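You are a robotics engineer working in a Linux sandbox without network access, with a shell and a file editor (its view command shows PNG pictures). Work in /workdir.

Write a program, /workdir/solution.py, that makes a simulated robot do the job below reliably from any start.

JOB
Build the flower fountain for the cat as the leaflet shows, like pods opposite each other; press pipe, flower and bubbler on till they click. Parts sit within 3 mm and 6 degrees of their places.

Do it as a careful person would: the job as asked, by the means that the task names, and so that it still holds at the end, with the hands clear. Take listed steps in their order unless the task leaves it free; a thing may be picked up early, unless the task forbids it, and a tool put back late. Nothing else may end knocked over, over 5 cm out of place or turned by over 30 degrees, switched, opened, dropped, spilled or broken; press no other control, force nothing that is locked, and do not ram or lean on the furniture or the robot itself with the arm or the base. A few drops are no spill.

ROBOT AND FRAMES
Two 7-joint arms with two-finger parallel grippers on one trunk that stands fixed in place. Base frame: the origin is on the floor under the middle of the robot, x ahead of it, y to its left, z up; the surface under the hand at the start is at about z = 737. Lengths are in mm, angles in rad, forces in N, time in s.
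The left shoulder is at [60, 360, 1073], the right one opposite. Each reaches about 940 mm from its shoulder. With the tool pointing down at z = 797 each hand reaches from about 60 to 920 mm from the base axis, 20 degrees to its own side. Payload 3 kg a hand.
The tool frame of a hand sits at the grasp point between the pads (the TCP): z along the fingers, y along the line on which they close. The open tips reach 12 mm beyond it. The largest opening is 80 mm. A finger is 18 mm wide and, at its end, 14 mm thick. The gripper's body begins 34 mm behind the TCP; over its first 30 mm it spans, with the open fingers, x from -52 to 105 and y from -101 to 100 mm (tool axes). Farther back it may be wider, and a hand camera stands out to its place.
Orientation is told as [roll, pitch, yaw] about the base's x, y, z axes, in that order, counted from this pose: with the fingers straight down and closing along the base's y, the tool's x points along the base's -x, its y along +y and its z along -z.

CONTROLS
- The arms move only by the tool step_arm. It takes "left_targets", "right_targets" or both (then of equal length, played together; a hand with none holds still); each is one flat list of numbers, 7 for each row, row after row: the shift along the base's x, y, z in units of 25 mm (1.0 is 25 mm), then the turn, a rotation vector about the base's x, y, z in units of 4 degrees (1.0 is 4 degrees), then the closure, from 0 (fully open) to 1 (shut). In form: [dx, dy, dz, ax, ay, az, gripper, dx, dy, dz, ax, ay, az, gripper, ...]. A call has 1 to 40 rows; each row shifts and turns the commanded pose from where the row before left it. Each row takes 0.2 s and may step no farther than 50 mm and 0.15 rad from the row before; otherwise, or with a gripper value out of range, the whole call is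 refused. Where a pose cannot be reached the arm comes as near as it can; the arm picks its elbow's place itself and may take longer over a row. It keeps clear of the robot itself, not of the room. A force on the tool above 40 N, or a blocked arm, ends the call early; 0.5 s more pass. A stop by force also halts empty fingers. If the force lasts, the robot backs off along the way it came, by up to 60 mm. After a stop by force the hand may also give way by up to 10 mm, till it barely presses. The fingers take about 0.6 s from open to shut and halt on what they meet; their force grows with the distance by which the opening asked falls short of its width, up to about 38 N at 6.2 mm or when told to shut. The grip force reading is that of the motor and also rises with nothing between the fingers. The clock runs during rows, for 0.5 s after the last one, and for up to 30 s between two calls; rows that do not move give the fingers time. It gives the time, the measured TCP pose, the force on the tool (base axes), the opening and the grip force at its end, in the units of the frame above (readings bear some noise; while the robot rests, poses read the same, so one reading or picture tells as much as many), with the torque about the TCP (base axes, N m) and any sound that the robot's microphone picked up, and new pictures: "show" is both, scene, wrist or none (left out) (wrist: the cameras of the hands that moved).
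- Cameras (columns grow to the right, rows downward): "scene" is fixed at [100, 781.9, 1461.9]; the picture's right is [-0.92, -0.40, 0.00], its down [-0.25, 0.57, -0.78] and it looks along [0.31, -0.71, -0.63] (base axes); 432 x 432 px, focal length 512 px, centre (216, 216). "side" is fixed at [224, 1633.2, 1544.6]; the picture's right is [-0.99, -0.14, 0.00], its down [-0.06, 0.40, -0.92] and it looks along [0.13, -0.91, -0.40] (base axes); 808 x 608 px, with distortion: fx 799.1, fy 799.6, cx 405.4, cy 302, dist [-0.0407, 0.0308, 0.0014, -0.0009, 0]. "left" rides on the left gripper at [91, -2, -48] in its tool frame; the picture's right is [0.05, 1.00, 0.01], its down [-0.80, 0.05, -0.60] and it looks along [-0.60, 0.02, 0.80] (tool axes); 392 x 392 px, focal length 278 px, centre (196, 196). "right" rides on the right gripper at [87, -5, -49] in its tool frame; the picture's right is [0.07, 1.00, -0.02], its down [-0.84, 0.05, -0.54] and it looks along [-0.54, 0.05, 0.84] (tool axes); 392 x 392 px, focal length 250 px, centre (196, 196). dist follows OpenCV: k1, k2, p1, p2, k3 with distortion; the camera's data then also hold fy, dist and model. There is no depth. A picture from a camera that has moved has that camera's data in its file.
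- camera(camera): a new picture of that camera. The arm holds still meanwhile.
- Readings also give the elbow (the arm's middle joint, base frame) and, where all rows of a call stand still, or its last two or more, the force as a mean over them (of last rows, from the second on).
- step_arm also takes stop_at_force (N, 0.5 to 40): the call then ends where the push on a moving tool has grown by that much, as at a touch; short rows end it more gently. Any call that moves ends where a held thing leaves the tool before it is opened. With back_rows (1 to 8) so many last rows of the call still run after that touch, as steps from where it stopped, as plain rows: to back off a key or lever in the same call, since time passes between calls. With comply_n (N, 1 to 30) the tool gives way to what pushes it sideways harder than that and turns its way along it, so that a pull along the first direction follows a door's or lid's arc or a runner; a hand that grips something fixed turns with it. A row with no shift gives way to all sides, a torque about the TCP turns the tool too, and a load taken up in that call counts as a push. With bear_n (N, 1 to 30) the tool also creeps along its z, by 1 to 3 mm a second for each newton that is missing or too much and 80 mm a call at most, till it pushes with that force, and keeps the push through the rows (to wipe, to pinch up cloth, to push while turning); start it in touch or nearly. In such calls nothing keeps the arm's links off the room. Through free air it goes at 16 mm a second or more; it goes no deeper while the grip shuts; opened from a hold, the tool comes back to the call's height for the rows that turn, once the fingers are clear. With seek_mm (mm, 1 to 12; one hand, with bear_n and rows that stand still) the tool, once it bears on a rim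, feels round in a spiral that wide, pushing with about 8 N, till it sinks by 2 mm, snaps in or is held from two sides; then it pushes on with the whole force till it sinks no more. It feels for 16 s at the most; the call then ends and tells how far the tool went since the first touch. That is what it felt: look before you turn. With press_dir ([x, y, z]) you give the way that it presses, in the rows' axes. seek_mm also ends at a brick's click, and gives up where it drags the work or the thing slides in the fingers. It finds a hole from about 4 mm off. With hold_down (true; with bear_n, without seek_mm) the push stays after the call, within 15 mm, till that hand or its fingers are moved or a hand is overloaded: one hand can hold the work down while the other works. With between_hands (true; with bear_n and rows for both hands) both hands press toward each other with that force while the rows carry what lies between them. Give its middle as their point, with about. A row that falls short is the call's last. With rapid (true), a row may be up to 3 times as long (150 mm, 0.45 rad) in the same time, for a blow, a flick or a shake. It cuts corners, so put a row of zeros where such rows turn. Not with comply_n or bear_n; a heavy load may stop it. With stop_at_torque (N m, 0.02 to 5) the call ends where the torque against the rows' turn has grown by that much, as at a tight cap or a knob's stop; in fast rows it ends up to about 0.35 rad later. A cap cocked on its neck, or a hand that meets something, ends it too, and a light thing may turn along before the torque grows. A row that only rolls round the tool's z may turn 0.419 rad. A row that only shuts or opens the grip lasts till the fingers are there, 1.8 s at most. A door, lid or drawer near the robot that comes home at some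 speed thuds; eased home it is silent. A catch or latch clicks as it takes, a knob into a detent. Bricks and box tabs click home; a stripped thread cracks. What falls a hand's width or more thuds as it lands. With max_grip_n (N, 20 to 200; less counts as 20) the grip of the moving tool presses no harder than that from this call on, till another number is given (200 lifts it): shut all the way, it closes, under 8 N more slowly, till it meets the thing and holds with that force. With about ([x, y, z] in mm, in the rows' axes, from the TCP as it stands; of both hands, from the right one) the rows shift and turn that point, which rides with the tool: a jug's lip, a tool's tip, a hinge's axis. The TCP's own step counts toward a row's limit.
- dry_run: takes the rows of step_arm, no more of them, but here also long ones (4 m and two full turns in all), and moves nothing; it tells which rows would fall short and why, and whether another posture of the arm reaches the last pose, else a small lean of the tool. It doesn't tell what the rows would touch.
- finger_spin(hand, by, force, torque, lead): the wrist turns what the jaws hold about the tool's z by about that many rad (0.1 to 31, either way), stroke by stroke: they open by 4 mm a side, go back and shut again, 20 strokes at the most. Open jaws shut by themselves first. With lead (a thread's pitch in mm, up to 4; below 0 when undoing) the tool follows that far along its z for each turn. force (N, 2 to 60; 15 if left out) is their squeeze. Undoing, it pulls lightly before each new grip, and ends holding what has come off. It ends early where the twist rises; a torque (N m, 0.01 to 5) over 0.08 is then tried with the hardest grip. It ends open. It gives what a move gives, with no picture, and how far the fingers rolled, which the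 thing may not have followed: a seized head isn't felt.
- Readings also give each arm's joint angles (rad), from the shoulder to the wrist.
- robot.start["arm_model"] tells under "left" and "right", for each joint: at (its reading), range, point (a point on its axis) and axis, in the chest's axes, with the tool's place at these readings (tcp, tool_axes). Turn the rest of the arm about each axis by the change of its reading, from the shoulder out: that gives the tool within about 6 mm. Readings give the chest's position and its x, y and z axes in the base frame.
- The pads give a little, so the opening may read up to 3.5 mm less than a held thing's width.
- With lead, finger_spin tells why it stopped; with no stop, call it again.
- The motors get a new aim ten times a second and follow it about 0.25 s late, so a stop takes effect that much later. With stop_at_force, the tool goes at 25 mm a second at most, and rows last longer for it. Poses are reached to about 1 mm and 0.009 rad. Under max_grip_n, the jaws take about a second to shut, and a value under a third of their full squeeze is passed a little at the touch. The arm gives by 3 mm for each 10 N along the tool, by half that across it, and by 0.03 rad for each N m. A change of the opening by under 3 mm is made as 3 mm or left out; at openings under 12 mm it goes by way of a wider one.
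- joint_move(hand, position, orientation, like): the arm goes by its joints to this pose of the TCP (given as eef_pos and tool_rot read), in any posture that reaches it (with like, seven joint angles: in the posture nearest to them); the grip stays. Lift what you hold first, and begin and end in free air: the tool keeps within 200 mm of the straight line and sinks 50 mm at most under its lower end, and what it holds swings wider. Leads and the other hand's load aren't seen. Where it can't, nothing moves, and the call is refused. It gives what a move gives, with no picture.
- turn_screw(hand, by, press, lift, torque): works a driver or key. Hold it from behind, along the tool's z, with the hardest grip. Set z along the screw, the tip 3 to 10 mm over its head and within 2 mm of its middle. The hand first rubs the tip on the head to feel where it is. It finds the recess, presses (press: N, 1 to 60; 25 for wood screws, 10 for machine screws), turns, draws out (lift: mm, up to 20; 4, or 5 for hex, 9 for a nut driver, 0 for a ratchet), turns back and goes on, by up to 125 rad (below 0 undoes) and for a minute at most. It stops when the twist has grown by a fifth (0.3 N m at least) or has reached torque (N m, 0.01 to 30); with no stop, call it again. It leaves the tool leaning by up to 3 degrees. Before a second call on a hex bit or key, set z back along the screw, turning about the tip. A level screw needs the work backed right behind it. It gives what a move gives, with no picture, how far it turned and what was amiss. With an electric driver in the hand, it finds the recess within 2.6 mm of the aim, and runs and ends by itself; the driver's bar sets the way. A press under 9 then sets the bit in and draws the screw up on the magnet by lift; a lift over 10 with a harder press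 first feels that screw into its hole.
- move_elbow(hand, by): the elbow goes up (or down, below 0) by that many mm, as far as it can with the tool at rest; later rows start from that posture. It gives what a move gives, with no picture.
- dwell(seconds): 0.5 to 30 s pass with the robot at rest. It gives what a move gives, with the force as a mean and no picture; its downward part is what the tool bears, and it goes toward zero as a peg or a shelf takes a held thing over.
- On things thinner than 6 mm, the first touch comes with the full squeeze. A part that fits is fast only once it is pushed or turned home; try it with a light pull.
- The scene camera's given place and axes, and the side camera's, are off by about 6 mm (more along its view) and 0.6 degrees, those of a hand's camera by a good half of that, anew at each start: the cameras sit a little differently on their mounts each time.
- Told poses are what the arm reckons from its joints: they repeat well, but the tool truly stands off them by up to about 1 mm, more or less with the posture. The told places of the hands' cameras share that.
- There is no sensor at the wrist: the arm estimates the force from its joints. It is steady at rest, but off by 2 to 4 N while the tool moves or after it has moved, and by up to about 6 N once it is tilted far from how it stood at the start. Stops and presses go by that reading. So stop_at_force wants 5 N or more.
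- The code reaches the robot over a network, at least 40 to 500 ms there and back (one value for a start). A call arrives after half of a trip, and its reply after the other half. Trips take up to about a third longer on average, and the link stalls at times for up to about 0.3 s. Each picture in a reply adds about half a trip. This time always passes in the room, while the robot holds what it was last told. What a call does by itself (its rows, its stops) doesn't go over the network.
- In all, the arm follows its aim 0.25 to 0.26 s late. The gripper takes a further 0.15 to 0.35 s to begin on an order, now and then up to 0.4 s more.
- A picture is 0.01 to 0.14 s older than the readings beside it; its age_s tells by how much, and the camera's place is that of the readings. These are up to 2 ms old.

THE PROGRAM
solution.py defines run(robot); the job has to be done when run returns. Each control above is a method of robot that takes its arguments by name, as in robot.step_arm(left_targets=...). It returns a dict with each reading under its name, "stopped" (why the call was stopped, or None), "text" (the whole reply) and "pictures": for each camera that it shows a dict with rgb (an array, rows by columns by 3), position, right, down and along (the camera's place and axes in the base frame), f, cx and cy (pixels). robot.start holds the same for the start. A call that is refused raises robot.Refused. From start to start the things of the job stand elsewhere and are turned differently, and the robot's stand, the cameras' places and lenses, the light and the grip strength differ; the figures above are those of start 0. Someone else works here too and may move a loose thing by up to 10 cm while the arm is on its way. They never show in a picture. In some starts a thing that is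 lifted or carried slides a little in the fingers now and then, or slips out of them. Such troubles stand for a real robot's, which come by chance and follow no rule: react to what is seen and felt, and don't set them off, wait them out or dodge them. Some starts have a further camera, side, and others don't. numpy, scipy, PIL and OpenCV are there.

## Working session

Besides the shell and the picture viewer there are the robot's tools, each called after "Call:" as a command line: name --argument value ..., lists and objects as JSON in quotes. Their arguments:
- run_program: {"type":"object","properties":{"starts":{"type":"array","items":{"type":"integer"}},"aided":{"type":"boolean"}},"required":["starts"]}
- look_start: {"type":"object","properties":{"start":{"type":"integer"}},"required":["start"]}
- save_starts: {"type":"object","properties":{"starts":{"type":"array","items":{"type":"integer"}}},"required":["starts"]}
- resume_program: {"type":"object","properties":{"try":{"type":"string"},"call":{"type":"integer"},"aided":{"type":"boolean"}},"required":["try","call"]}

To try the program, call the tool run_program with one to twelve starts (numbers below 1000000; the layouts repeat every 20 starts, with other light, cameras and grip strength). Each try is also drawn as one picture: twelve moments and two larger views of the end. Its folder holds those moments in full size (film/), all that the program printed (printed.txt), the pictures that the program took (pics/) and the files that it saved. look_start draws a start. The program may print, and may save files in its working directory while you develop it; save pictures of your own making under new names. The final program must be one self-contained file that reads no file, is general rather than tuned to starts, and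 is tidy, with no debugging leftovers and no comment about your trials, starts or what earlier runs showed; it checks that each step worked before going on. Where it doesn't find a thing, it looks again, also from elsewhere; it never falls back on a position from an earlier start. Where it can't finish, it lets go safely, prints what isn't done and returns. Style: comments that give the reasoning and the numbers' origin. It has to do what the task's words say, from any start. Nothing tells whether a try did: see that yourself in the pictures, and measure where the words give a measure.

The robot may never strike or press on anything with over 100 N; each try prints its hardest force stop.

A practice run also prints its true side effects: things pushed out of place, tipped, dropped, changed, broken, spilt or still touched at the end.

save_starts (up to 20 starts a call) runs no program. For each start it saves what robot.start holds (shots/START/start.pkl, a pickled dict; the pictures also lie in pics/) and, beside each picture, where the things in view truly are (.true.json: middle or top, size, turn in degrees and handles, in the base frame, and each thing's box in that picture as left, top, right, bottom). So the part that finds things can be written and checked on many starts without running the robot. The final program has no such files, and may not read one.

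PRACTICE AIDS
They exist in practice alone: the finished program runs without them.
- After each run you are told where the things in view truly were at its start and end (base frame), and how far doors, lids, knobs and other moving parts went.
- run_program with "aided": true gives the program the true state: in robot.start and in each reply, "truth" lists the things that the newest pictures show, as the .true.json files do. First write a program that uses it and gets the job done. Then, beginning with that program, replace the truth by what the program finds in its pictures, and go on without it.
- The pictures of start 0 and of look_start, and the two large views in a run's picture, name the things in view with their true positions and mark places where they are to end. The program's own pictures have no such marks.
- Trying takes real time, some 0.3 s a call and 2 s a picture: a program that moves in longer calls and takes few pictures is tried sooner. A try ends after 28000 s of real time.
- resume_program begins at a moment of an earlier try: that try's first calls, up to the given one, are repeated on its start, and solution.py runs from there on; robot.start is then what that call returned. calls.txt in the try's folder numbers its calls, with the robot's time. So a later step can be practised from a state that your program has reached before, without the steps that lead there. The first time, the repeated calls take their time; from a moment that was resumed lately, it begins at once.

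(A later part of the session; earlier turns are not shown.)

```bash
cd /workdir && cat src/30_arm.py src/40_bench.py
```

```text
# ------------------------------------------------------- room for the hand
# A stance is (x, y, z, yaw, pitch) of the TCP. The fingers always close along a
# level line; a positive pitch lifts the camera's side of the hand.

FINGERS_DOWN = np.diag([-1.0, 1.0, -1.0, 1.0])
FULL_OPENING = 80.0
CAMERA = np.array([89.0, 0.0, -51.0])       # about where a hand's camera is, in tool axes


def tool_pose(stance):
    return frame(stance[:3], stance[3], stance[4]) @ FINGERS_DOWN


def raised(stance, by):
    return np.add(stance, [0, 0, by, 0, 0])


def at_height(stance, z):
    return raised(stance, z - stance[2])


def stance_for(hold, pose):
    """The stance that gives a part this pose, when it has the pose `hold` in tool axes."""
    axes = pose @ np.linalg.inv(hold) @ FINGERS_DOWN
    return np.array([*axes[:3, 3], math.atan2(-axes[0, 1], axes[1, 1]), math.atan2(-axes[2, 0], axes[2, 2])])


def stance_to_see(point, yaw, pitch, distance, inward):
    """Puts the camera that far from the point, which it sees at that angle from the tool's axis."""
    sight = CAMERA + distance * np.array([-math.sin(inward), 0, math.cos(inward)])
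    return np.array([*(point - moved(tool_pose([0, 0, 0, yaw, pitch]), sight)), yaw, pitch])


def box_skin(xs, ys, zs, spacing):
    """Points all over the surface of a box."""
    axes = [np.linspace(a, b, math.ceil(abs(b - a) / spacing) + 1) for a, b in (xs, ys, zs)]
    points = block(*axes)
    return points[((points == points.min(0)) | (points == points.max(0))).any(1)]


# The hand in tool axes, from the robot's data and a picture of it.
HAND_SKIN = np.vstack([
    box_skin((-18, 18), (-102, 102), (-42, -34), 4),        # palm
    box_skin((-23, 23), (-104, 104), (-100, -42), 7),
    box_skin((-53, -23), (-19, 19), (-86, -43), 6),         # box on its back
    box_skin((70, 118), (-22, 22), (-86, -36), 6),          # camera, with the bracket's play
    box_skin((29, 70), (-8, 8), (-100, -72), 6),            # camera stalk
    box_skin((-48, 48), (-92, 92), (-165, -100), 14),       # flange and its grip
    box_skin((-70, 70), (-70, 70), (-290, -165), 20)])      # wrist


def finger_boxes(opening):
    """Each finger: its tip, and its shank, which stands farther out."""
    half = opening / 2
    return [box for side in (-1, 1) for box in (
        ((-9, 9), (side * half, side * (half + 14.5)), (-8, 12)),
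        ((-10, 10), (side * (half + 5), side * (half + 21)), (-20, -8)),
        ((-11, 11), (side * (half + 10), side * (half + 27)), (-34, -20)))]


@functools.cache
def hand_skin(*openings):
    fingers = [box_skin(*box, 4) for opening in openings for box in finger_boxes(opening)]
    return np.vstack([HAND_SKIN] + fingers)


def part_skin(kind):
    """Points on a part's outline and underside, close enough that the pipe can't slip between."""
    return np.vstack([kind.corners * [s, s, 1]
                      for s in np.linspace(0, 1, math.ceil(kind.radius / 10) + 1)])


class Relief:
    """Height map of the table and of what stands on it.

    All things count as solid down to the table, so where the hand is clear, the
    way straight up from there is clear too.
    """
    CELL = 1.5
    ORIGIN = np.array([0.0, -1000.0])
    SHAPE = (1334, 900)         # y, x: more than both arms reach

    def __init__(self, things, table):
        self.grown = {}
        self.heights = np.full(self.SHAPE, table, np.float32)
        solids = [piece for thing in things for piece in self.pieces(thing)]
        for solid in sorted(solids, key=lambda s: s[:, 2].max()):
            cells = np.round((solid[:, :2] - self.ORIGIN) / self.CELL).astype(np.int32)
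            cv2.fillConvexPoly(self.heights, cv2.convexHull(cells), float(solid[:, 2].max()))

    @staticmethod
    def pieces(thing):
        if thing.kind is not LEAFLET:
            return thing.solids
        # The slope as stairs, set 8 mm outward for the doubt about its place.
        return [moved(thing.pose, block((z * 186 / 265 - 12, 205), (-220, 220), (z,)))
                for z in range(5, 275, 5)]

    def depths(self, points, margin):
        """How far each point is under the highest thing within that margin of it."""
        if margin not in self.grown:
            size = 2 * round(margin / self.CELL) + 1
            disc = cv2.getStructuringElement(cv2.MORPH_ELLIPSE, (size, size))
            self.grown[margin] = cv2.dilate(self.heights, disc)
        cells = np.round((points[:, :2] - self.ORIGIN) / self.CELL).astype(int)
        columns, rows = np.clip(cells, 0, np.array(self.SHAPE[::-1]) - 1).T
        return self.grown[margin][rows, columns] - points[:, 2]

    def lift_needed(self, points, margin):
        """How far the points must rise to keep that margin all round; negative if they do."""
        return float(self.depths(points, margin).max())

    def crowding(self, points):
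        """A cost for standing there: 0 with room all round, infinite where it would touch."""
        for margin, over, cost in ((9, 3, 0.0), (6, 2.5, 0.5), (3, 2, 2.0), (1.5, 1, 5.0)):
            if self.lift_needed(points, margin) < -over:
                return cost
        return math.inf


# -------------------------------------------------------------------- arms

class Link:
    """The robot, with its latest readings."""

    def __init__(self, robot):
        self.robot = robot
        self.readings = robot.start
        self.clicks = 0

    def call(self, control, **arguments):
        try:
            reply = getattr(self.robot, control)(**arguments)
        except self.robot.Refused as refusal:
            raise Setback(f"{control} was refused: {refusal}") from refusal
        if "left_eef_pos" in reply:
            self.readings = reply
        self.clicks += len(re.findall(r"^heard:.*(?:snap|click)", reply["text"], re.MULTILINE))
        return reply


class Arm:
    ROW_MM, ROW_RAD, MOST_ROWS = 25.0, 4 * DEG, 40      # step_arm's units and limit
    # Link lengths, from the points of arm_model: shoulder to elbow, elbow to
    # wrist, and the wrist's offsets along and across the tool's axis.
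    UPPER, FORE, WRIST_BACK, WRIST_ASIDE = 326.6, 392.8, 207.0, 88.0
    FORE_KINK = 0.212           # the forearm's roll axis dips this far under its line

    def __init__(self, link, name):
        self.link, self.name = link, name
        self.side = 1 if name == "left" else -1
        start = link.robot.start
        model = start["arm_model"][name]
        self.shoulder = np.add(start["chest position"], model["point"][0])
        self.twist_range = sorted(self.side * limit for limit in model["range"][6])
        self.opening = FULL_OPENING     # as last told
        self.mount_error = np.eye(4)    # of its camera, found by calibration
        self.held = None                # a Thing, with its pose in tool axes
        self.held_width = 0.0

    def reading(self, name):
        return self.link.readings[f"{self.name}_{name}"]

    @property
    def pose(self):
        pose = frame(self.reading("eef_pos"))
        pose[:3, :3] = Rotation.from_euler("xyz", self.reading("tool_rot")).as_matrix()
        return pose @ FINGERS_DOWN

    @property
    def stance(self):
        _, pitch, yaw = self.reading("tool_rot")
        return np.array([*self.reading("eef_pos"), yaw, pitch])

    @property
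    def width(self):
        return self.reading("width")

    @property
    def load(self):
        """The held part, in the base frame."""
        return Thing(self.held.kind, self.pose @ self.held.pose)

    def skin(self):
        """Points on the hand and on what it holds, in tool axes."""
        if self.held is None:
            return hand_skin(round(max(self.width, self.opening)))
        return np.vstack([hand_skin(round(self.width)), moved(self.held.pose, part_skin(self.held.kind))])

    def bearing(self, point):
        return math.atan2(point[1] - self.shoulder[1], point[0] - self.shoulder[0])

    def polar(self, stance):
        """Bearing and distance from the shoulder, height, twist within the wrist's range, pitch."""
        bearing, middle = self.bearing(stance), np.mean(self.twist_range)
        return np.array([bearing, math.dist(stance[:2], self.shoulder[:2]), stance[2],
                         middle + wrapped(stance[3] - bearing - middle), stance[4]])

    def at_radius(self, stance, radius):
        return np.array([*(self.shoulder + radius * heading(self.bearing(stance)))[:2], *stance[2:]])

    def path(self, start, end, step_mm, step_rad):
        """Stances from start to end on an arc round the shoulder, which stays in reach."""
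        a, b = self.polar(start), self.polar(end)
        change = b - a
        length = np.linalg.norm(change[:3] * [max(a[1], b[1]), 1, 1])
        angle = math.hypot(change[0] + change[3], change[4])
        count = max(1, math.ceil(length / step_mm), math.ceil(angle / step_rad))
        return [np.array([*(self.shoulder + radius * heading(bearing))[:2], z, bearing + twist, pitch])
                for bearing, radius, z, twist, pitch in np.linspace(a, b, count + 1)[1:]]

    def strain(self, stance):
        """A cost for nearness to the joints' limits with the elbow up; infinite out of reach."""
        pose = tool_pose(stance)
        fingers, outward = pose[:3, 2], heading(self.bearing(stance))
        across = unit(outward - fingers * (outward @ fingers))
        offset = across
        for _ in range(3):      # the wrist's offset follows the forearm, and the forearm the wrist
            wrist = pose[:3, 3] - self.WRIST_BACK * fingers - self.WRIST_ASIDE * offset - self.shoulder
            span = np.linalg.norm(wrist)
            cosine = (self.FORE ** 2 + span ** 2 - self.UPPER ** 2) / (2 * self.FORE * span)
            slope = math.asin(wrist[2] / span) - math.acos(np.clip(cosine, -1, 1)) - self.FORE_KINK
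            forearm = math.cos(slope) * unit(wrist * [1, 1, 0]) + math.sin(slope) * UP
            bend = forearm @ across
            offset = unit(forearm - fingers * (forearm @ fingers) + across * max(0, 0.5 - bend))
        turn = self.polar(stance)[3] - np.mean(self.twist_range)
        twist = turn + math.asin(np.clip(np.cross(across, offset) @ fingers, -1, 1))
        spare = [(self.UPPER + self.FORE - 6 - span) / 45,      # stretched
                 (span - 222) / 40,                             # folded: the elbow stops at 213 mm
                 (bend + 0.35) / 0.6,                           # wrist straight, then bent backward
                 (np.ptp(self.twist_range) / 2 - 0.08 - abs(twist)) / 0.4,
                 (3.05 - abs(turn)) / 0.15,                     # where polar() changes sides
                 (math.dist(stance[:2], self.shoulder[:2] * [1, -1]) - 240) / 220]      # the other arm
        if min(spare) < 0:
            return math.inf
        return 3 * sum(max(0.0, 1 - s) ** 2 for s in spare)

    def rows(self, stances):
        rows, last = [], self.pose
        for pose in map(tool_pose, stances):
            turn = Rotation.from_matrix(pose[:3, :3] @ last[:3, :3].T).as_rotvec()
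            rows.append([*(pose[:3, 3] - last[:3, 3]) / self.ROW_MM, *turn / self.ROW_RAD])
            last = pose
        return rows

    def targets(self, rows):
        closure = float(np.clip(1 - self.opening / FULL_OPENING, 0, 1))
        return {f"{self.name}_targets": [float(v) for row in rows for v in (*row, closure)]}

    def step(self, rows, **options):
        reply = self.link.call("step_arm", **self.targets(rows), **options)
        if self.held and ("left the tool" in str(reply["stopped"]) or self.width < self.held_width / 2):
            part, self.held = self.load, None
            raise Setback(f"the {part.kind.name} slipped out of the fingers", upset=part)
        return reply

    def stay(self, rows=2, **options):
        return self.step([[0] * 6] * rows, **options)

    def reaches(self, stops):
        """Whether the robot says that it can go through these stances from where it is."""
        stances = [self.stance]
        for stop in stops:
            stances += self.path(stances[-1], stop, 200, 0.7)
        reply = self.link.call("dry_run", **self.targets(self.rows(stances[1:])[:self.MOST_ROWS]))
        return "fall short" not in reply["text"]

    def go(self, stops, step_mm=45.0):
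        """Moves through free air, resting for a row at each stop so that no corner is cut."""
        stances = [self.stance]
        for stop in stops:
            stances += self.path(stances[-1], stop, step_mm, 0.14) + [stop]
        stances = stances[1:-1]
        for first in range(0, len(stances), self.MOST_ROWS):
            leg = stances[first:first + self.MOST_ROWS]
            reply = self.step(self.rows(leg))
            if reply["stopped"] or math.dist(self.stance[:3], leg[-1][:3]) > 6:
                raise Setback(f"the {self.name} arm fell short: {reply['stopped'] or 'out of reach'}")

    def settle(self, stance, point=np.zeros(3)):
        """Nudges the hand till a point that rides with it is where the stance puts it."""
        goal = moved(tool_pose(stance), point)
        for _ in range(4):
            miss = goal - moved(self.pose, point)
            if np.linalg.norm(miss[:2]) < 0.35:     # about the least step that the joints take
                return
            self.step([[*miss / self.ROW_MM, 0, 0, 0]])

    def feel_down(self, height):
        """Lowers the TCP slowly to that height; tells whether it touched something first."""
        drop = self.stance[2] - height
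        count = int(np.clip(math.ceil(drop / 3), 1, self.MOST_ROWS))
        row = [0, 0, -drop / count / self.ROW_MM, 0, 0, 0]
        return bool(self.step([row] * count, stop_at_force=7)["stopped"])   # the reading errs by 4 N

    def press(self, force, **options):
        self.stay(4, bear_n=force, press_dir=[0, 0, -1], **options)

    def shut(self, force):
        self.opening = 0.0
        if self.stay(2, max_grip_n=force)["stopped"]:       # a wedged part can push the hand away
            self.stay(2)

    def ease(self):
        """Ends a push, which else lasts and makes the arm spring down when it is freed."""
        if self.reading("contact_force")[2] > 6:
            self.press(2)

    def let_go(self, opening):
        self.ease()
        self.held, self.opening = None, opening
        self.stay(1)

    def view(self):
        return View(self.link.call("camera", camera=self.name)["pictures"][self.name], self)


# --------------------------------------------------- what is on the table

class Bench:
    """What is known of the table and the things on it."""
    # The least mistakable colours first: what has been found is ruled out for the rest.
    SEARCH_ORDER = [FOAM, COLLAR, FLOWER, CHARCOAL, PUMP, BUBBLER, RESIN, PIPE]

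    def __init__(self):
        self.table = 737.0      # nominal, till the cameras have measured it
        self.fountain = []      # the basin, then the parts that are built in
        self.loose = []
        self.scenery = []       # the leaflet
        self.upset = {}         # kinds that may have fallen over or into a bowl, and where they last were
        self.mirages = []       # finds that a close look did not bear out
        self.extent = None      # hull of the things as first laid out: surely table

    def things(self, but=None):
        return [thing for thing in self.fountain + self.loose + self.scenery if thing is not but]

    def relief(self, but=None):
        return Relief(self.things(but), self.table)

    def built(self, *kinds):
        return [thing for thing in self.fountain if thing.kind in kinds]

    @property
    def steps_left(self):
        return STEPS[max(0, len(self.fountain) - 1):]

    @property
    def guide(self):
        """The part that centres the next one, if that goes on the fountain's axis."""
        return self.built(BASIN, PIPE, FLOWER)[-1]

    def seat(self, turn=0.0):
        """The next part as it is to sit. The pods alternate round the carrier, so like faces like."""
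        kind, basin = self.steps_left[0], self.fountain[0]
        if kind is FOAM:
            place = moved(basin.pose, FOAM_BAY * heading(math.pi * len(self.built(FOAM))))
        elif kind in (CHARCOAL, RESIN):
            place = moved(self.built(CARRIER)[0].pose, CUPS[len(self.built(CHARCOAL, RESIN))])
        else:
            place = self.guide.foot
        return Thing(kind, frame((*place[:2], self.table + kind.seat), basin.yaw + turn))

    def seat_turns(self):
        """The turns at which the next part looks as in the leaflet; the basin has two fronts."""
        count = self.steps_left[0].symmetry or 24
        return turns(count * (1 + count % 2))

    def free_spots(self, kind):
        """Bare places on the table with room for such a part, the handiest for both arms first."""
        relief, footprint = self.relief(), part_skin(kind) * [1, 1, 0]
        spots = [spot for spot in block(range(330, 800, 30), range(-510, 511, 30), (self.table,))
                 if cv2.pointPolygonTest(self.extent, tuple(spot[:2]), True) > 15
                 and relief.lift_needed(footprint + spot, 24) < 1]
        # Someone may have moved the fountain by 100 mm since it was last seen.
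        return sorted(spots, key=lambda spot: math.dist(spot[:2], (480, 0))
                      + 150 * (relief.lift_needed(footprint + spot, 45) > 1)
                      + 150 * (math.dist(spot, self.fountain[0].foot) < BASIN.radius + 110 + kind.radius))

    def note_upset(self, part):
        self.upset[part.kind] = [thing.middle for thing in [part] + self.loose if thing.kind is part.kind]

    def plausible(self, seen, instead_of=None):
        """Whether that is neither a known part again, nor an empty seat, which has its part's outline."""
        return (self.relief(instead_of).depths(seen.corners, 0).min() < -5
                and not any(other.kind is seen.kind and math.dist(other.middle, seen.middle) < 12
                            for other in self.things(instead_of)))

    def shift_fountain(self, bowl):
        """Moves the whole fountain to where its top bowl is seen."""
        motion = bowl.pose @ np.linalg.inv(self.built(*BOWLS)[-1].pose)
        for thing in self.fountain:
            thing.pose = motion @ thing.pose

    def sight_fountain(self, view):
        """Measures the fountain in a close picture: it stands loose and creeps as parts go in."""
        bowl, guide = self.built(*BOWLS)[-1], self.guide
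        self.shift_fountain(sighted(view, bowl, self.things(bowl)))
        if guide is not bowl:
            seen = fitted([view], guide, (2, 2, 0, 0, 0, 0), self.things(guide))
            if math.dist(seen.foot[:2], bowl.foot[:2]) < 2.5:       # the fits leave no more play
                guide.pose = seen.pose

    def find_bowl(self, chart, kind, heights):
        built = self.built(kind)
        shapes = [Thing(kind, frame(UP * (self.table + z), built[0].yaw if built else 0)) for z in heights]
        best, best_support = None, 0.5      # the parts in a bowl hide and shade many of its edges
        for proposal in built + [found for shape in shapes for found, _ in chart.proposals(shape, (), 6)]:
            others = [part.shifted(proposal.foot - bowl.foot) for bowl in built
                      for part in self.fountain if part.kind not in BOWLS]
            for view in best_views(chart.views, proposal, count=2):
                seen = located([view], proposal, 20, others, doubt_z=10)
                if kind in self.upset and not built:        # it may lie askew on a small part
                    seen = fitted([view], seen, (5, 5, 5, 0.2, 0.2, 0.2), reaches=(9, 6, 4, 2.5, 1.5))
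                if support([view], seen, others) > best_support:
                    best, best_support = seen, support([view], seen, others)
                if best_support > 0.85:
                    return best
        if kind in self.upset and not built:
            views = best_views(chart.views, resting(kind, np.append(self.upset[kind][0][:2], self.table)), count=2)
            seen = self.leaning_bowl(views, kind)
            if support(views, seen, self.fountain) > best_support:
                return seen
        return best

    def leaning_bowl(self, views, kind):
        """The bowl, taken to have fallen with its underside on the fountain's rim."""
        top, rough, guesses = self.built(*BOWLS)[-1], [view.halved() for view in views], []
        for way, tilt in itertools.product(turns(30), np.radians(range(10, 61, 7))):
            slope = frame(top.foot + UP * top.kind.height + top.kind.radius * heading(way), way, tilt)
            slides = block(np.arange(-60, 86, 3), (-6, -3, 0, 3, 6), (0,)) @ slope[:3, :3].T
            guesses.append(scanned(rough, [Thing(kind, slope)], slides))
        guesses.sort(key=lambda guess: -support(rough, guess))
        free = (5, 5, 5, 0.2, 0.2, 0.2)
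        seen = likeliest(rough, [fitted(rough, guess, free) for guess in guesses[:8]], (), 0)
        poses = [Thing(kind, seen.pose @ frame(yaw=a)) for a in np.arange(0, TURN / kind.symmetry, 0.03)]
        return fitted(views, scanned(views, poses, np.zeros((1, 3))), free, self.fountain)

    def find_bowls(self, views):
        chart = Chart(views, self.table)
        top = (self.built(*BOWLS) or [Thing(BASIN, frame())])[-1]
        seen = self.find_bowl(chart, top.kind, [top.kind.seat])
        if seen is None:
            raise Setback(f"the {top.kind.name} is not to be seen")
        self.fountain = self.fountain or [top]
        seen = seen.shifted(UP * (self.table + top.kind.seat - seen.foot[2]))
        self.shift_fountain(located(best_views(views, seen), seen, 8))
        # A part that fell may have landed in its seat.
        bowls = [self.find_bowl(chart, kind, [0, kind.seat] if kind in self.upset else [0])
                 for kind in self.steps_left if kind in BOWLS]
        self.loose = [bowl for bowl in bowls if bowl]
        self.scenery = [Chart(views, self.table, self.fountain + self.loose).leaflet(self.fountain[0])]

    def proposals(self, chart, kind):
        """Likely poses of a small part, each with how well its colour stands out there."""
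        known = [thing for thing in self.loose if thing.kind not in BOWLS]
        if kind not in self.upset:
            floor = self.table + PIPE_PLATE * (kind is PIPE)
            yield from chart.proposals(resting(kind, UP * floor), known, 7)
            return
        floors = [(chart, self.table)]
        for bowl in self.built(*BOWLS)[-1:] + [thing for thing in self.loose if thing.kind in BOWLS]:
            above = [part for part in self.fountain
                     if part.kind not in BOWLS and part.middle[2] > bowl.foot[2]]
            floors.append((Chart(best_views(chart.views, bowl), self.table, above, bowl), bowl.foot[2] + 10))
        if kind is self.steps_left[0]:
            yield from floors[1][0].proposals(resting(kind, UP * (self.table + kind.seat)), known, 1)
        for chart, floor in floors:
            shapes = [resting(kind, UP * floor, tilt) for tilt in (0, kind.fallen)]
            if kind is PIPE:        # so long that its direction matters even for its colour
                shapes += [shapes[1].turned(angle / 2) for angle in turns(8)[1:]]
            found = [proposal for shape in shapes for proposal in chart.proposals(shape, known, 5, self.upset[kind])]
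            yield from sorted(found, key=lambda proposal: -proposal[1])[:10]

    def find_small_part(self, chart, kind, large):
        finds = []
        for proposal, peak in self.proposals(chart, kind):
            nearest = best_views(chart.views, proposal, large, 2)
            if nearest:
                seen = located(nearest, proposal, 8, large, 6 * (kind is PIPE or kind in self.upset))
                refuted = sum(mirage.kind is kind and math.dist(mirage.middle, seen.middle) < 20
                              for mirage in self.mirages)
                merit = support(nearest, seen, large) + peak - 0.3 * refuted
                # What may have fallen gets a close look anyway, so a weaker sign will do.
                if merit > (0.55 if kind in self.upset else 0.8) and self.plausible(seen):
                    finds.append((merit, seen))
        return max(finds, key=lambda find: find[0])[1] if finds else None

    def find_small_parts(self, views):
        self.loose = [thing for thing in self.loose if thing.kind in BOWLS]
        large = self.things()
        chart = Chart(views, self.table, large)
        wanted = [kind for kind in self.steps_left if kind not in BOWLS]
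        for kind in sorted(wanted, key=lambda k: (k in self.upset, self.SEARCH_ORDER.index(k))):
            part = self.find_small_part(chart, kind, large)
            if part:
                self.loose.append(part)
        if self.extent is None:
            self.extent = cv2.convexHull(np.float32([thing.foot[:2] for thing in self.things()]))
```

```bash
cd /workdir && sed -n 1,290p src/50_job.py
```

```text
# ---------------------------------------------------------------- planning

WIDE, NARROW = 14, 7        # how much wider than a part the fingers open to take it, and to let go


@dataclass(eq=False)
class Plan:
    cost: float
    arm: Arm
    part: Thing
    hold: np.ndarray        # the part's pose in tool axes, as the fingers come round it
    opening: float
    turn: float = None      # of the part in its seat; None if it is only to be set down elsewhere


def squared(kind, hold):
    """The hold once the pads have centred the part and turned two of its sides flat to them, and that turn."""
    sides = np.eye(3) if kind.keyed else np.array([[1, 1, 0], [0, 0, 1]])
    swing = np.cross(hold[:3, :3] @ unit(max(sides * hold[1, :3], key=np.linalg.norm)), [0, 1, 0])
    angle = math.asin(np.linalg.norm(swing))
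    part = Thing(kind, nudge([0, 0, 0, *angle * unit(swing)]) @ hold)
    return part.shifted([0, -part.middle[1], 0]).pose, angle


def slope_of(part, yaw):
    """The pitch at which a hand with that yaw is in line with the part."""
    return math.atan2(part.pose[:3, 2] @ heading(yaw), part.pose[2, 2])


def tip_reach(lean):
    """From the TCP to the farthest corner of a fingertip, which ends 12 mm beyond it and is 18 mm wide."""
    return 12 * math.cos(lean) + 9 * abs(math.sin(lean))


def grips(part, sides, higher=0.0):
    """Ways to take a part that leave its seat free for it, as (cost, stance, opening)."""
    kind = part.kind
    for side in turns(sides):
        across = part.pose[:3, :3] @ heading(side + TURN / 4)
        yaw = math.atan2(across[1], across[0]) - TURN / 4
        for lean in np.radians(kind.leans):
            point = 3 * math.sin(lean) * heading(side) + UP * (kind.tip_height + higher + tip_reach(lean))
            stance = np.array([*moved(part.pose, point), yaw, slope_of(part, yaw) + lean])
            yield 4 * abs(lean), stance, kind.grip_width + WIDE


def makeshift_grips(part):
    """Ways to take a part that will do to move it, also where it lies askew or in a tight place."""
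    kind = part.kind
    if kind in BOWLS:       # by the hub's top, over the cups
        yield from grips(part, 24, 5)
        return
    yield from grips(part, kind.grip_sides)
    point = moved(part.pose, UP * max(kind.height / 2, kind.tip_height))
    for yaw in turns(24, part.yaw if part.level else math.atan2(part.pose[1, 2], part.pose[0, 2])):
        across = heading(yaw + TURN / 4)
        opening = 2 * abs((part.corners - point) @ across).max() + NARROW
        by_its_ends = abs(part.pose[:3, 2] @ across) > 0.7
        for pitch, depth, aside in itertools.product(np.radians((-20, 0, 20, 35, 48)), (14, 7, 2), (0, -8, 8)):
            tips = max(point[2] - depth, part.corners[:, 2].min() + 2.5)
            x, y, _ = point + (aside + 3 * math.sin(pitch)) * heading(yaw)
            # Over the table the hand can pitch from -20 to 50 degrees; the rest of a tilt stays.
            stays = max(by_its_ends * TURN / 4, abs(wrapped(pitch - slope_of(part, yaw) - 15 * DEG)) - 35 * DEG)
            cost = 10 * stays + 2 * abs(pitch) + (14 - depth + abs(aside)) / 2
            yield cost, np.array([x, y, tips + tip_reach(pitch), yaw, pitch]), opening


def plans(bench, arms, part, makeshift=False):
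    """All ways to bring the part into its seat, or with makeshift only to pick it up."""
    kind, relief, known = part.kind, bench.relief(part), {}

    def cost(arm, stance, *openings):
        key = (arm.name, *openings, *np.round(tool_pose(stance) * [50, 50, 50, 1]).ravel())
        if key not in known:
            known[key] = max(arm.strain(stance), arm.strain(at_height(stance, bench.table + 190)))
            if known[key] < math.inf:
                known[key] += relief.crowding(moved(tool_pose(stance), hand_skin(*map(round, openings))))
        return known[key]

    seats = [] if makeshift else [(turn, bench.seat(turn).pose) for turn in bench.seat_turns()]
    found = []
    for grip_cost, pick, opening in makeshift_grips(part) if makeshift else grips(part, kind.grip_sides):
        hold = np.linalg.inv(tool_pose(pick)) @ part.pose
        held, askew = squared(kind, hold)
        if opening > FULL_OPENING or askew > (46 if makeshift else 10) * DEG:
            continue
        for arm in arms:
            twist = arm.polar(pick)[3]
            pick_cost = grip_cost + 10 * askew + cost(arm, pick, opening, opening - WIDE) + 0.05 * abs(twist)
            if makeshift:
                found.append(Plan(pick_cost, arm, part, hold, opening))
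            for turn, pose in seats if pick_cost < math.inf else ():
                place = stance_for(held, pose)
                place_cost = cost(arm, place, kind.grip_width + NARROW) + 0.1 * abs(arm.polar(place)[3] - twist)
                found.append(Plan(pick_cost + place_cost, arm, part, hold, opening, turn))
    return [plan for plan in found if plan.cost < math.inf]


def ways_to_set_down(bench, arm):
    """Stances that put the held part on the table, the best first, each with how the part will then be.

    A part that is let go well short of its tipping angle falls onto its foot.
    """
    held, kind, relief = arm.held, arm.held.kind, bench.relief()
    skin, axes = hand_skin(round(arm.width) + WIDE), (FINGERS_DOWN @ held.pose)[:3, :3]
    sole = kind.corners[kind.corners[:, 2] < 1.5] @ unit(np.cross(axes[1], UP))
    steady = 0.7 * math.atan2(sole.max(), kind.height / 2)
    upright = -math.atan2(axes[0, 2], axes[2, 2])
    pitches = [upright] if kind in BOWLS else [upright, *np.radians(range(-30, 70, 6))]
    spots, ways = bench.free_spots(kind)[:50], []
    for pitch, yaw in itertools.product(pitches, turns(12)):
        part = Thing(kind, tool_pose([0, 0, 0, yaw, pitch]) @ held.pose)
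        stands = part.tilt < steady + 0.01
        for rank, spot in enumerate(spots if abs(pitch) < 75 * DEG else []):
            stance = np.array([*spot - [*part.middle[:2], part.corners[:, 2].min()], yaw, pitch])
            cost = max(arm.strain(stance), arm.strain(raised(stance, 120)))
            if cost < math.inf:
                cost += relief.crowding(moved(tool_pose(stance), skin))
                after = Thing(kind, frame(spot, part.yaw)) if stands else part.shifted(stance[:3])
                ways.append((cost + 0.1 * rank + 5 * part.tilt + 10 * (not stands), stance, after))
    return [way[1:] for way in sorted(ways, key=lambda way: way[0]) if way[0] < math.inf]


def route(bench, arm, end):
    """Stops that take the hand over all things to the end, within the arm's reach all the way."""
    start, relief, skin = arm.stance, bench.relief(), arm.skin()
    # Someone may have moved a thing unseen: a load stays above all low parts,
    # and an empty hand on a long way above the pipe too.
    if arm.held:
        floor = bench.table + 50 + start[2] - moved(arm.pose, skin)[:, 2].min()
    else:
        floor = bench.table + (130 if math.dist(start[:2], end[:2]) > 100 else 0)
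    # Far out or close in the wrist can't twist freely; it does so at an easier distance.
    for radius in (None, 560, 620, 480, 400):
        corners = [start, *(arm.at_radius(s, radius) for s in (start, end) if radius), end]
        legs = [arm.path(a, b, 12, 0.12) for a, b in zip(corners, corners[1:])]
        way = [start] + sum(legs, [])
        needs = [s[2] + relief.lift_needed(moved(tool_pose(s), skin), 15) + 12 for s in way]
        # It climbs only where it must, so that what slips doesn't fall far.
        level = max(start[2], floor, needs[0])
        stops, strains = [at_height(start, level)], []
        for before, here, need in zip(way, way[1:], needs[1:]):
            if need > level + 2:
                stops += [at_height(before, level), at_height(before, max(needs))]
                level = max(needs)
            strains.append(arm.strain(at_height(here, level)))
            if any(here is leg[-1] for leg in legs):
                stops.append(at_height(here, level))
        # The arm may start at the edge of its range, but is not to come back to it.
        if math.inf not in itertools.dropwhile(math.isinf, strains) and arm.reaches(stops + [end]):
            return stops + [end]
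    return None


# ----------------------------------------------------------------- the job

class Builder:
    SURVEY_HEIGHT = 1060        # the fingertips clear the leaflet on any table
    # Two rounds of (x, y to the hand's own side, yaw to that side, pitch), each covering the table.
    SURVEYS = [[(480, 430, 0, 0.55), (480, 130, 0, 0.55), (600, 130, 0, 0.1), (600, 430, 0, 0.1)],
               [(420, 560, 0.3, 0.3), (380, 150, -0.4, 0.2), (630, 160, -0.4, 0.4), (640, 520, 0, 0.4)]]
    TRIES = 10                  # for one step

    def __init__(self, robot):
        self.link = Link(robot)
        self.arms = [Arm(self.link, name) for name in ("left", "right")]
        self.bench = Bench()
        self.calibrated = False
        self.surveys = 0
        self.tried = []         # plans for the present step

    # -- moving about

    def travel(self, arm, *ends):
        """Goes to the first of these stances that the arm can get to, and tells which that was."""
        for index, end in enumerate(ends):
            stops = route(self.bench, arm, end)
            if stops:
                arm.go(stops, 28 if arm.held else 45)
                return index
        raise Setback(f"the {arm.name} arm finds no way")

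    def withdraw(self, arm):
        """Straight up, till the hand could open wide without touching anything."""
        skin = moved(arm.pose, np.vstack([hand_skin(FULL_OPENING), arm.skin()]))
        rise = self.bench.relief().lift_needed(skin, 15) + 25
        if rise > 0:
            if arm.held:
                arm.ease()
            arm.go([raised(arm.stance, rise)], 15)

    def park(self, arm):
        """High at its own end of the table, out of the other arm's way, with the camera facing the work."""
        x, y, _ = arm.shoulder + 450 * heading(0.6 * arm.side)
        stance = np.array([x, y, self.bench.table + 270, -1.0 * arm.side, 0])
        if math.dist(stance[:3], arm.stance[:3]) > 10:
            self.travel(arm, stance)

    def make_room_for(self, arm):
        self.park(self.arms[arm is self.arms[0]])

    def clear_stance(self, stance, relief, floor):
        """The stance, raised till the open hand has room and the TCP is that far over the table."""
        rise = relief.lift_needed(moved(tool_pose(stance), hand_skin(FULL_OPENING)), 15) + 15
        return raised(stance, max(0, rise, self.bench.table + floor - stance[2]))

    # -- looking

    def look(self, arm, point, distance, like, sight=UP):
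        """A picture of the point from about that direction, with the hand turned about like that.

        From above, an error in height does not shift what is measured; and in a like
        posture the arm's own errors are the same as at the work, and cancel.
        """
        relief, options = self.bench.relief(), []
        for twist, pitch, aside in itertools.product(turns(12), {like[4], 0, 0.3, 0.55}, (0, 0.2)):
            stance = stance_to_see(point, like[3] + twist, pitch, distance, np.clip(pitch, 0.38, 0.62) + aside)
            clear = self.clear_stance(stance, relief, 70)
            askew = np.linalg.norm(unit(moved(tool_pose(clear), CAMERA) - point) - unit(sight))
            options.append((0.7 * abs(wrapped(twist)) + abs(pitch - like[4]) + 2 * askew + 4 * askew ** 2
                            + 0.4 * arm.strain(clear) + (clear[2] - stance[2]) / 30, clear))
        options.sort(key=lambda option: option[0])
        arm.opening = FULL_OPENING
        self.travel(arm, *[stance for cost, stance in options[:8] if cost < math.inf])
        return arm.view()

    def tour(self, arm, stances):
        """Pictures from those of the stances that the arm can get to."""
        for stance in stances:
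            stops = route(self.bench, arm, stance)
            if stops:
                arm.go(stops)
                yield arm.view()

    def survey(self):
        """Pictures of the whole table, from other places than the last time."""
        places = self.SURVEYS[self.surveys % len(self.SURVEYS)]
        self.surveys += 1
        rounds = {arm: [np.array([x, arm.side * y, self.SURVEY_HEIGHT, arm.side * yaw, pitch])
                        for x, y, yaw, pitch in places] for arm in self.arms}
        for arm in self.arms:
            self.withdraw(arm)
            if not self.bench.scenery:
                arm.go([at_height(arm.stance, self.SURVEY_HEIGHT)])
            arm.opening = FULL_OPENING
            self.travel(arm, rounds[arm][0])
        return [view for arm in self.arms for view in self.tour(arm, rounds[arm])]

    def calibration_stances(self, arm, bowl):
        """Twists tell the camera's place across the tool from the bowl's, and leans its place along it."""
        relief, stances = self.bench.relief(), []
        for twist, pitch, distance in ((-1.5, 0, 180), (-1.5, 0.5, 210), (0, -0.2, 240), (0, 0.5, 210),
                                       (1.5, 0.5, 210), (1.5, 0, 180), (3, 0, 180), (3, 0.6, 210)):
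            yaw = arm.bearing(bowl.foot) - arm.side * twist
            stances.append(self.clear_stance(stance_to_see(bowl.middle, yaw, pitch, distance, 0.5), relief, 130))
        return [stance for stance in stances if arm.strain(stance) < 2]

    def calibrate(self, survey):
        bench, tables = self.bench, []
        bowls = bench.fountain + bench.loose
        for bowl in bowls:
            bowl.pose[2, 3] = bench.table
        for arm in self.arms:
            self.make_room_for(arm)
            bowls.sort(key=lambda bowl: -len(self.calibration_stances(arm, bowl)))
            views = [view for view in survey if view.arm is arm]
            views += self.tour(arm, self.calibration_stances(arm, bowls[0]))
            tables.append(calibrate(arm, views, bowls))
        bench.table, self.calibrated = float(np.mean(tables)), True

    def take_stock(self):
        """Finds all things anew; if some are missing, with more pictures from elsewhere."""
        bench, views = self.bench, []
        for _ in self.SURVEYS:
            views += self.survey()
            if not self.calibrated:
                bench.find_bowls(views)
                self.calibrate(views)
            bench.find_bowls(views)
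            bench.find_small_parts(views)
            if len(bench.loose) == len(bench.steps_left):
                break
        for _ in range(4):
            if all([self.examine(part) for part in bench.loose[:] if part.kind in bench.upset]):
                return
            bench.find_small_parts(views)
        raise Setback("what looked like a part is something else")

    def look_round(self, arm, part):
        """Three close pictures of a part: aslant, from above, and aslant from the other side."""
```

```bash
cd /workdir && sed -n 290,540p src/50_job.py; cat src/dev.py
```

```text
        """Three close pictures of a part: aslant, from above, and aslant from the other side."""
        bearing, distance = arm.bearing(part.middle), max(180, 2.4 * part.kind.radius)
        side = math.copysign(1.5, arm.polar(arm.stance)[3])
        return [self.look(arm, part.middle, distance, [0, 0, 0, bearing + twist, 0],
                          UP - 0.4 * abs(twist) * heading(bearing + twist)) for twist in (side, 0, -side)]

    def examine(self, part):
        """Finds how a part lies that may have fallen; tells whether it is that part at all."""
        bench, others = self.bench, self.bench.things(part)
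        arm = min(self.arms, key=lambda a: abs(math.dist(a.shoulder[:2], part.foot[:2]) - 500))
        self.make_room_for(arm)
        views = self.look_round(arm, part)
        seen = tumbled(views, part, others)
        if support(views, seen, others) < 0.5 or not bench.plausible(seen, part):
            bench.loose.remove(part)
            bench.mirages.append(part)
            return False
        part.pose = seen.pose
        return True

    def check_hold(self, arm, view):
        """Sees whether the held part has slid in the fingers; a change must fit clearly better to count."""
        kind, others = arm.held.kind, self.bench.things()
        shape = kind
        if kind is FOAM:        # squashed by the grip
            shape = replace(kind, solids=[kind.corners * [1, (arm.width + 1) / kind.grip_width, 1]], marks=[])
        best = Thing(shape, arm.pose @ arm.held.pose)
        axes = frame(arm.stance[:3], arm.stance[3])
        slid = scanned([view], [best], np.outer(np.arange(-10, 2, 0.5), UP), others)
        turning = 0.1 if kind.symmetry else 0
        # Unmoved but for the camera's error; slid down and turned; moved in every way that the pads allow.
        fits = [fitted([view], start, spread, others, axes, reaches)
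                for start, spread, reaches in ((best, (0.1, 0.1, 0.1, 0, 0, 0), (2,)),
                                               (slid, (0.1, 0.1, 5, 0, 0, turning), (6, 4, 2.5, 1.5)),
                                               (slid, (3, 0.1, 5, 0, 0.1, turning), (9, 6, 4, 2.5, 1.5)))]
        seen = likeliest([view], fits, others, 0.15)
        if seen is not fits[0]:
            arm.held = Thing(kind, np.linalg.inv(arm.pose) @ seen.pose)

    # -- handling

    def pick_up(self, plan):
        """Tells whether the part was taken; if it is not quite where the plan has it, it is left."""
        bench, arm, part, kind = self.bench, plan.arm, plan.part, plan.part.kind
        others, planned = bench.things(part), stance_for(plan.hold, part.pose)
        above = self.look(arm, part.middle, max(140, 2.3 * kind.radius, 1.8 * kind.height), planned)
        part.pose = sighted(above, part, others).pose
        stance = stance_for(plan.hold, part.pose)
        if math.dist(stance[:3], planned[:3]) > 4 or abs(wrapped(stance[3] - planned[3])) > 6 * DEG:
            return False

        arm.opening = plan.opening
        self.travel(arm, at_height(stance, part.corners[:, 2].max() + 26))
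        near = arm.view()
        seen = fitted([above, near], part, (2, 2, 2, 0, 0, 0.05 * (kind.symmetry > 0)), others,
                      reaches=(8, 4, 2.5, 1.5))
        if support([near], seen, others) < 0.25:    # bare wood gives up to 0.2
            raise Setback(f"the {kind.name} is not where it was")
        part.pose = seen.pose
        stance = stance_for(plan.hold, part.pose)
        arm.settle(at_height(stance, arm.stance[2]))
        if arm.feel_down(stance[2]) and arm.stance[2] > stance[2] + 3:
            raise Setback(f"the fingers met something on their way to the {kind.name}")

        arm.shut(20 if kind is FOAM else 200)
        # The pads give by up to 3.5 mm and foam by 10; a makeshift grip turns the part to a flat side.
        least = 6 if plan.turn is None else kind.grip_width - (12 if kind is FOAM else 5)
        most = plan.opening - NARROW + 2 if plan.turn is None else kind.grip_width + 2
        if not least < arm.width < most:
            arm.let_go(plan.opening)
            raise Setback(f"the grip missed the {kind.name}", upset=part)
        hold = plan.hold.copy()
        hold[:3, 3] = moved(np.linalg.inv(arm.pose), part.foot)
        arm.held, arm.held_width = Thing(kind, squared(kind, hold)[0]), arm.width
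        bench.loose.remove(part)
        arm.go([raised(arm.stance, 25)], 10)
        return True

    def set_down(self, arm):
        """Puts the held part on the table, if possible where it can be taken straight to its seat."""
        bench, kind = self.bench, arm.held.kind
        self.withdraw(arm)
        ways = ways_to_set_down(bench, arm)
        handy = (way for way in ways[:300:10] if plans(bench, self.arms, way[1]))
        ways = [*itertools.islice(handy, 1), *ways[:8]]
        stance, part = ways[self.travel(arm, *[raised(stance, 50) for stance, _ in ways])]
        if not arm.feel_down(stance[2] - 20) or arm.stance[2] > stance[2] + 12:
            bench.scenery.append(arm.load)      # stands for whatever is in the way
            raise Setback(f"the table is not free for the {kind.name}")
        arm.let_go(arm.width + WIDE + 8 * (kind is FOAM))
        bench.loose.append(part)
        self.withdraw(arm)
        if kind in bench.upset and not self.examine(part):
            raise Setback(f"the {kind.name} has rolled off", upset=part)

    def insert(self, arm, seat):
        """Feels the held part into its seat, presses it home if it clicks, and lets go."""
        bench, kind = self.bench, seat.kind

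        def gap():
            return arm.load.foot[2] - seat.foot[2]

        # Above all that is built, the camera has a free view of the part and of the fountain.
        top = max(thing.corners[:, 2].max() for thing in bench.fountain)
        self.travel(arm, raised(stance_for(arm.held.pose, seat.pose), top + 16 - seat.foot[2]))
        view, bowl = arm.view(), bench.built(*BOWLS)[-1]
        self.check_hold(arm, view)
        if kind not in BOWLS:       # those fill the picture
            others = bench.things(bowl) + [arm.load]
            if support([view], fitted([view], bowl, (2, 2, 2, 0, 0, 0.02), others), others) < 0.45:
                raise Setback("the fountain is not where it was")
        home, lead = stance_for(arm.held.pose, seat.pose), kind.entry - kind.seat + 7
        arm.go([at_height(home, arm.stance[2])], 10)
        if arm.feel_down(home[2] + lead):
            raise Setback(f"the {kind.name} met something above its seat")
        arm.settle(at_height(home, arm.stance[2]), arm.held.foot)

        # Chamfers let a part sink up to 5 mm before it catches; a smaller gap is a slide in the
        # fingers that went unseen, or the 1.5 mm of a click. Seeking then would drag the fountain.
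        clicks, caught = self.link.clicks, np.clip(kind.entry - kind.seat - 5, 2.5 + 1.5 * kind.clicks, 8)
        for _ in range(3):          # what goes over the pipe may catch on its top and on its shoulder
            arm.feel_down(home[2] - 8)
            before = gap()
            for options in ({}, {"seek_mm": 3}):
                if gap() > max(caught, before - 2) and self.link.clicks == clicks:
                    arm.press(12, **options)
            if not caught < gap() < before - 2:
                break
            arm.ease()
        if gap() > 9:
            raise Setback(f"the {kind.name} does not go in")
        for force in (20, 30, 30):  # push fits take up to about 25 N
            if kind.clicks and self.link.clicks == clicks:
                arm.press(force)
        if kind.clicks and self.link.clicks == clicks:
            raise Setback(f"the {kind.name} does not click")
        arm.let_go(kind.grip_width + NARROW)
        bench.fountain.append(seat)
        self.withdraw(arm)

    def confirm(self, arm):
        """Looks whether the last part still sits in its seat now that it is let go."""
        bench, part = self.bench, self.bench.fountain[-1]
        try:
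            views, others = self.look_round(arm, part), bench.things(part)
            bench.sight_fountain(views[1])
            seated = fitted(views, part, (1, 1, 0.5, 0, 0, 0.05 * (part.kind.symmetry > 0)), others)
            seen = likeliest(views, [seated, located(views, part, 4, others, doubt_z=8)], others, 0.07)
            if support(views, seen, others) < 0.5 or math.dist(seen.foot, part.foot) > 3:
                raise Setback(f"the {part.kind.name} does not sit right")
        except Setback as setback:
            bench.loose.append(bench.fountain.pop())
            setback.upset = part
            raise

    # -- the steps

    def choose(self, parts):
        """The best plan for one of these parts, but rather not one that has been tried."""
        def merit(plan):
            return plan.cost + sum(2 * (plan.arm is old.arm) * (
                np.allclose(plan.hold[:3, :3], old.hold[:3, :3], atol=0.2) + 0.5) for old in self.tried)

        for makeshift in (False, True):
            found = [plan for part in parts for plan in plans(self.bench, self.arms, part, makeshift)]
            if found:
                return min(found, key=merit)
        raise Setback(f"no hand can get at the {parts[0].kind.name}")

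    def try_step(self):
        """Builds the next part in, or brings it nearer to that."""
        bench, kind = self.bench, self.bench.steps_left[0]
        parts = [thing for thing in bench.loose if thing.kind is kind]
        if not parts:
            raise Setback(f"no {kind.name} is to be seen")
        nearest = min(parts, key=lambda part: math.dist(part.foot, bench.seat().foot))
        if math.dist(nearest.foot, bench.seat().foot) < 3 and nearest.tilt < 6 * DEG and not kind.clicks:
            bench.loose.remove(nearest)
            bench.fountain.append(nearest)
            return
        if math.dist(nearest.foot[:2], bench.guide.foot[:2]) < BASIN.radius:     # it is in the way there
            parts = [nearest]
        plan = self.choose(parts)
        arm = plan.arm
        self.tried.append(plan)
        self.make_room_for(arm)
        if plan.turn is not None:
            point = bench.fountain[0].foot + UP * min(kind.entry, 110)
            like = stance_for(plan.hold, bench.seat(plan.turn).pose)
            bench.sight_fountain(self.look(arm, point, 170 if kind.entry < 110 else 140, like))
        if not self.pick_up(plan):
            self.tried.pop()
        elif plan.turn is None:
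            self.set_down(arm)
        else:
            self.insert(arm, bench.seat(plan.turn))
            if not kind.clicks:
                self.confirm(arm)

    def free_hands(self):
        for arm in self.arms:
            if arm.held:
                self.set_down(arm)

    def build(self):
        bench, tries, stale = self.bench, 0, True
        while bench.steps_left and tries < self.TRIES:
            left = len(bench.steps_left)
            try:
                if stale:
                    self.free_hands()
                    self.take_stock()
                stale = False
                self.try_step()
            except Setback as setback:
                print(f"Looking again: {setback}.")
                if setback.upset:
                    bench.note_upset(setback.upset)
                elif tries and bench.fountain and bench.steps_left[0] not in bench.upset:
                    bench.note_upset(bench.seat())      # a plain look did not help
                stale = True
            tries += 1
            if len(bench.steps_left) < left:
                tries, self.tried = 0, []

    def finish(self):
        """Leaves the hands empty and clear, and tells how far the job got."""
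        for arm in self.arms:
            try:
                if arm.held:        # lowered till it rests on something, it can't fall
                    arm.feel_down(self.bench.table)
                    arm.let_go(arm.width + WIDE)
                self.withdraw(arm)
                self.park(arm)
            except Setback as setback:
                print(f"The {arm.name} hand stays where it is: {setback}.")
        if self.bench.steps_left:
            print("Not built in:", ", ".join(kind.name for kind in self.bench.steps_left))
        else:
            print("The fountain is built.")


def run(robot):
    builder = Builder(robot)
    try:
        builder.build()
    finally:
        builder.finish()

# ======================= DEV ONLY
import pickle,builtins,sys,time,traceback
np.set_printoptions(precision=1,suppress=True,linewidth=200)
LOG=[];SHOTS=[];D=dict(b=None,truth=[],all={})
def log(*a): LOG.append('%6.1f '%(D['b'].link.readings['time_s'] if D['b'] else 0)+' '.join(map(str,a)))
def print(*a): log('PRINT',*a); builtins.print('%.0f'%D['b'].link.readings['time_s'],*[str(x)[:140].replace('Looking again: ','') for x in a])
NAMES={'fountain pump':PUMP,'pump foam block':FOAM,'riser pipe':PIPE,'filter carrier':CARRIER,'charcoal pod':CHARCOAL,'resin pod':RESIN,'drinking dish':DISH,'leaf collar':COLLAR,'flower spout':FLOWER,'spout bubbler':BUBBLER,'fountain basin':BASIN,'fountain leaflet':LEAFLET}
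def terr(t,T=None):
    C=[w for w in (T or D['truth']) if w['name'] in NAMES and NAMES[w['name']].name==t.kind.name]
    if not C: return f'{t.kind.name} at {t.foot} yaw {t.yaw/DEG:.0f} tilt {t.tilt/DEG:.0f}'
    w=min(C,key=lambda w:math.dist(w['centre'],t.middle)); c=np.array(w['centre'])-2.4*heading(w['yaw']*DEG)*(t.kind is COLLAR)
    return f"{t.kind.name} err {t.middle-c} dyaw {wrapped(t.yaw-w['yaw']*DEG,TURN/(t.kind.symmetry or 9999))/DEG:.1f} tilt {t.tilt/DEG:.0f}/{w['tilt']}"
_call=Link.call
def call(self,control,**a):
    r=_call(self,control,**a)
    if control=='camera':
        D['truth']=r.get('truth',[]); arm=[x for x in D['b'].arms if x.name==a['camera']][0]; p=dict(r['pictures'][arm.name]); p['png']=cv2.imencode('.png',p.pop('rgb'))[1]
        tag=[f.name for f in traceback.extract_stack() if f.name in('survey','calibrate','examine','pick_up','insert','confirm','try_step','set_down')][-1]
        p.update(tag=tag,hand=arm.name,truth=D['truth'],tool=arm.pose,w=arm.width,t=self.readings['time_s'],n=len(D['b'].bench.fountain)-1,held=arm.held and (arm.held.kind.name,arm.held.pose),things=[(t.kind.name,t.pose.copy()) for t in D['b'].bench.things()],table=D['b'].bench.table)
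        SHOTS.append(p); log('  shot',len(SHOTS)-1,tag,arm.name,arm.stance[:3],arm.stance[3:]/DEG)
    elif control=='dry_run':
        if 'fall short' in r['text']: log('  DRY',r['text'][:200])
    else:
        ex=[l[:120] for l in r['text'].split('\n') if l and not l.startswith(('left','right','chest','time_s'))]
        opt={k:v for k,v in a.items() if 'targets' not in k and k!='press_dir'}
        if ex or opt:
            h='left' if 'left_targets' in a else 'right'; log('  ',h,opt,r[h+'_eef_pos'],'F',r[h+'_contact_force'],'w',r[h+'_width'],['touch' if 'as much as' in e else e for e in ex] or '')
    return r
Link.call=call
_support=support
def support(views,thing,others=()):
    s=_support(views,thing,others); f=sys._getframe(1).f_code.co_name
    if f=='likeliest' and sys._getframe(1).f_locals['margin']: f=sys._getframe(2).f_code.co_name
    if f in('sighted','pick_up','insert','confirm','examine','check_hold'): log('    SUP',f,'%.2f'%s,terr(thing))
    return s
def wrap(cls,name,after=None,before=None):
    f=getattr(cls,name)
    def g(self,*a,**k):
        if before: before(self,*a)
        r=f(self,*a,**k)
        if after: after(self,r,*a)
        return r
    setattr(cls,name,g)
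def stock(s,r):
    T=[t for p in [p for p in SHOTS if p['tag']=='survey'][-8:] for t in p['truth']]
    log('STOCK table %.1f'%s.bench.table,[a.mount_error[:3,3] for a in s.arms])
    for t in s.bench.things()[:-1]: log('    ',terr(t,T))
wrap(Builder,'take_stock',stock)
wrap(Builder,'choose',lambda s,p,*a: log('PLAN',p.part.kind.name,p.arm.name,'cost %.1f'%p.cost,'RELAY' if p.turn is None else '',p.part.foot,stance_for(p.hold,p.part.pose)[3:]/DEG))
wrap(Builder,'insert',None,lambda s,arm,seat: log('  SEAT',seat.foot,'home z %.1f'%stance_for(arm.held.pose,seat.pose)[2]))
#EXTRA
def run(robot):
    t0=time.process_time(); b=D['b']=Builder(robot)
    try:
        try: b.build()
        finally: b.finish()
    except Exception: builtins.print(traceback.format_exc()[-900:]); log(traceback.format_exc())
    log('cpu',time.process_time()-t0)
    for p in SHOTS: p['mount']=[a.mount_error for a in b.arms if a.name==p['hand']][0]
    pickle.dump(SHOTS,open('shots.pkl','wb')); open('log.txt','w').write('\n'.join(LOG)+'\n')
```

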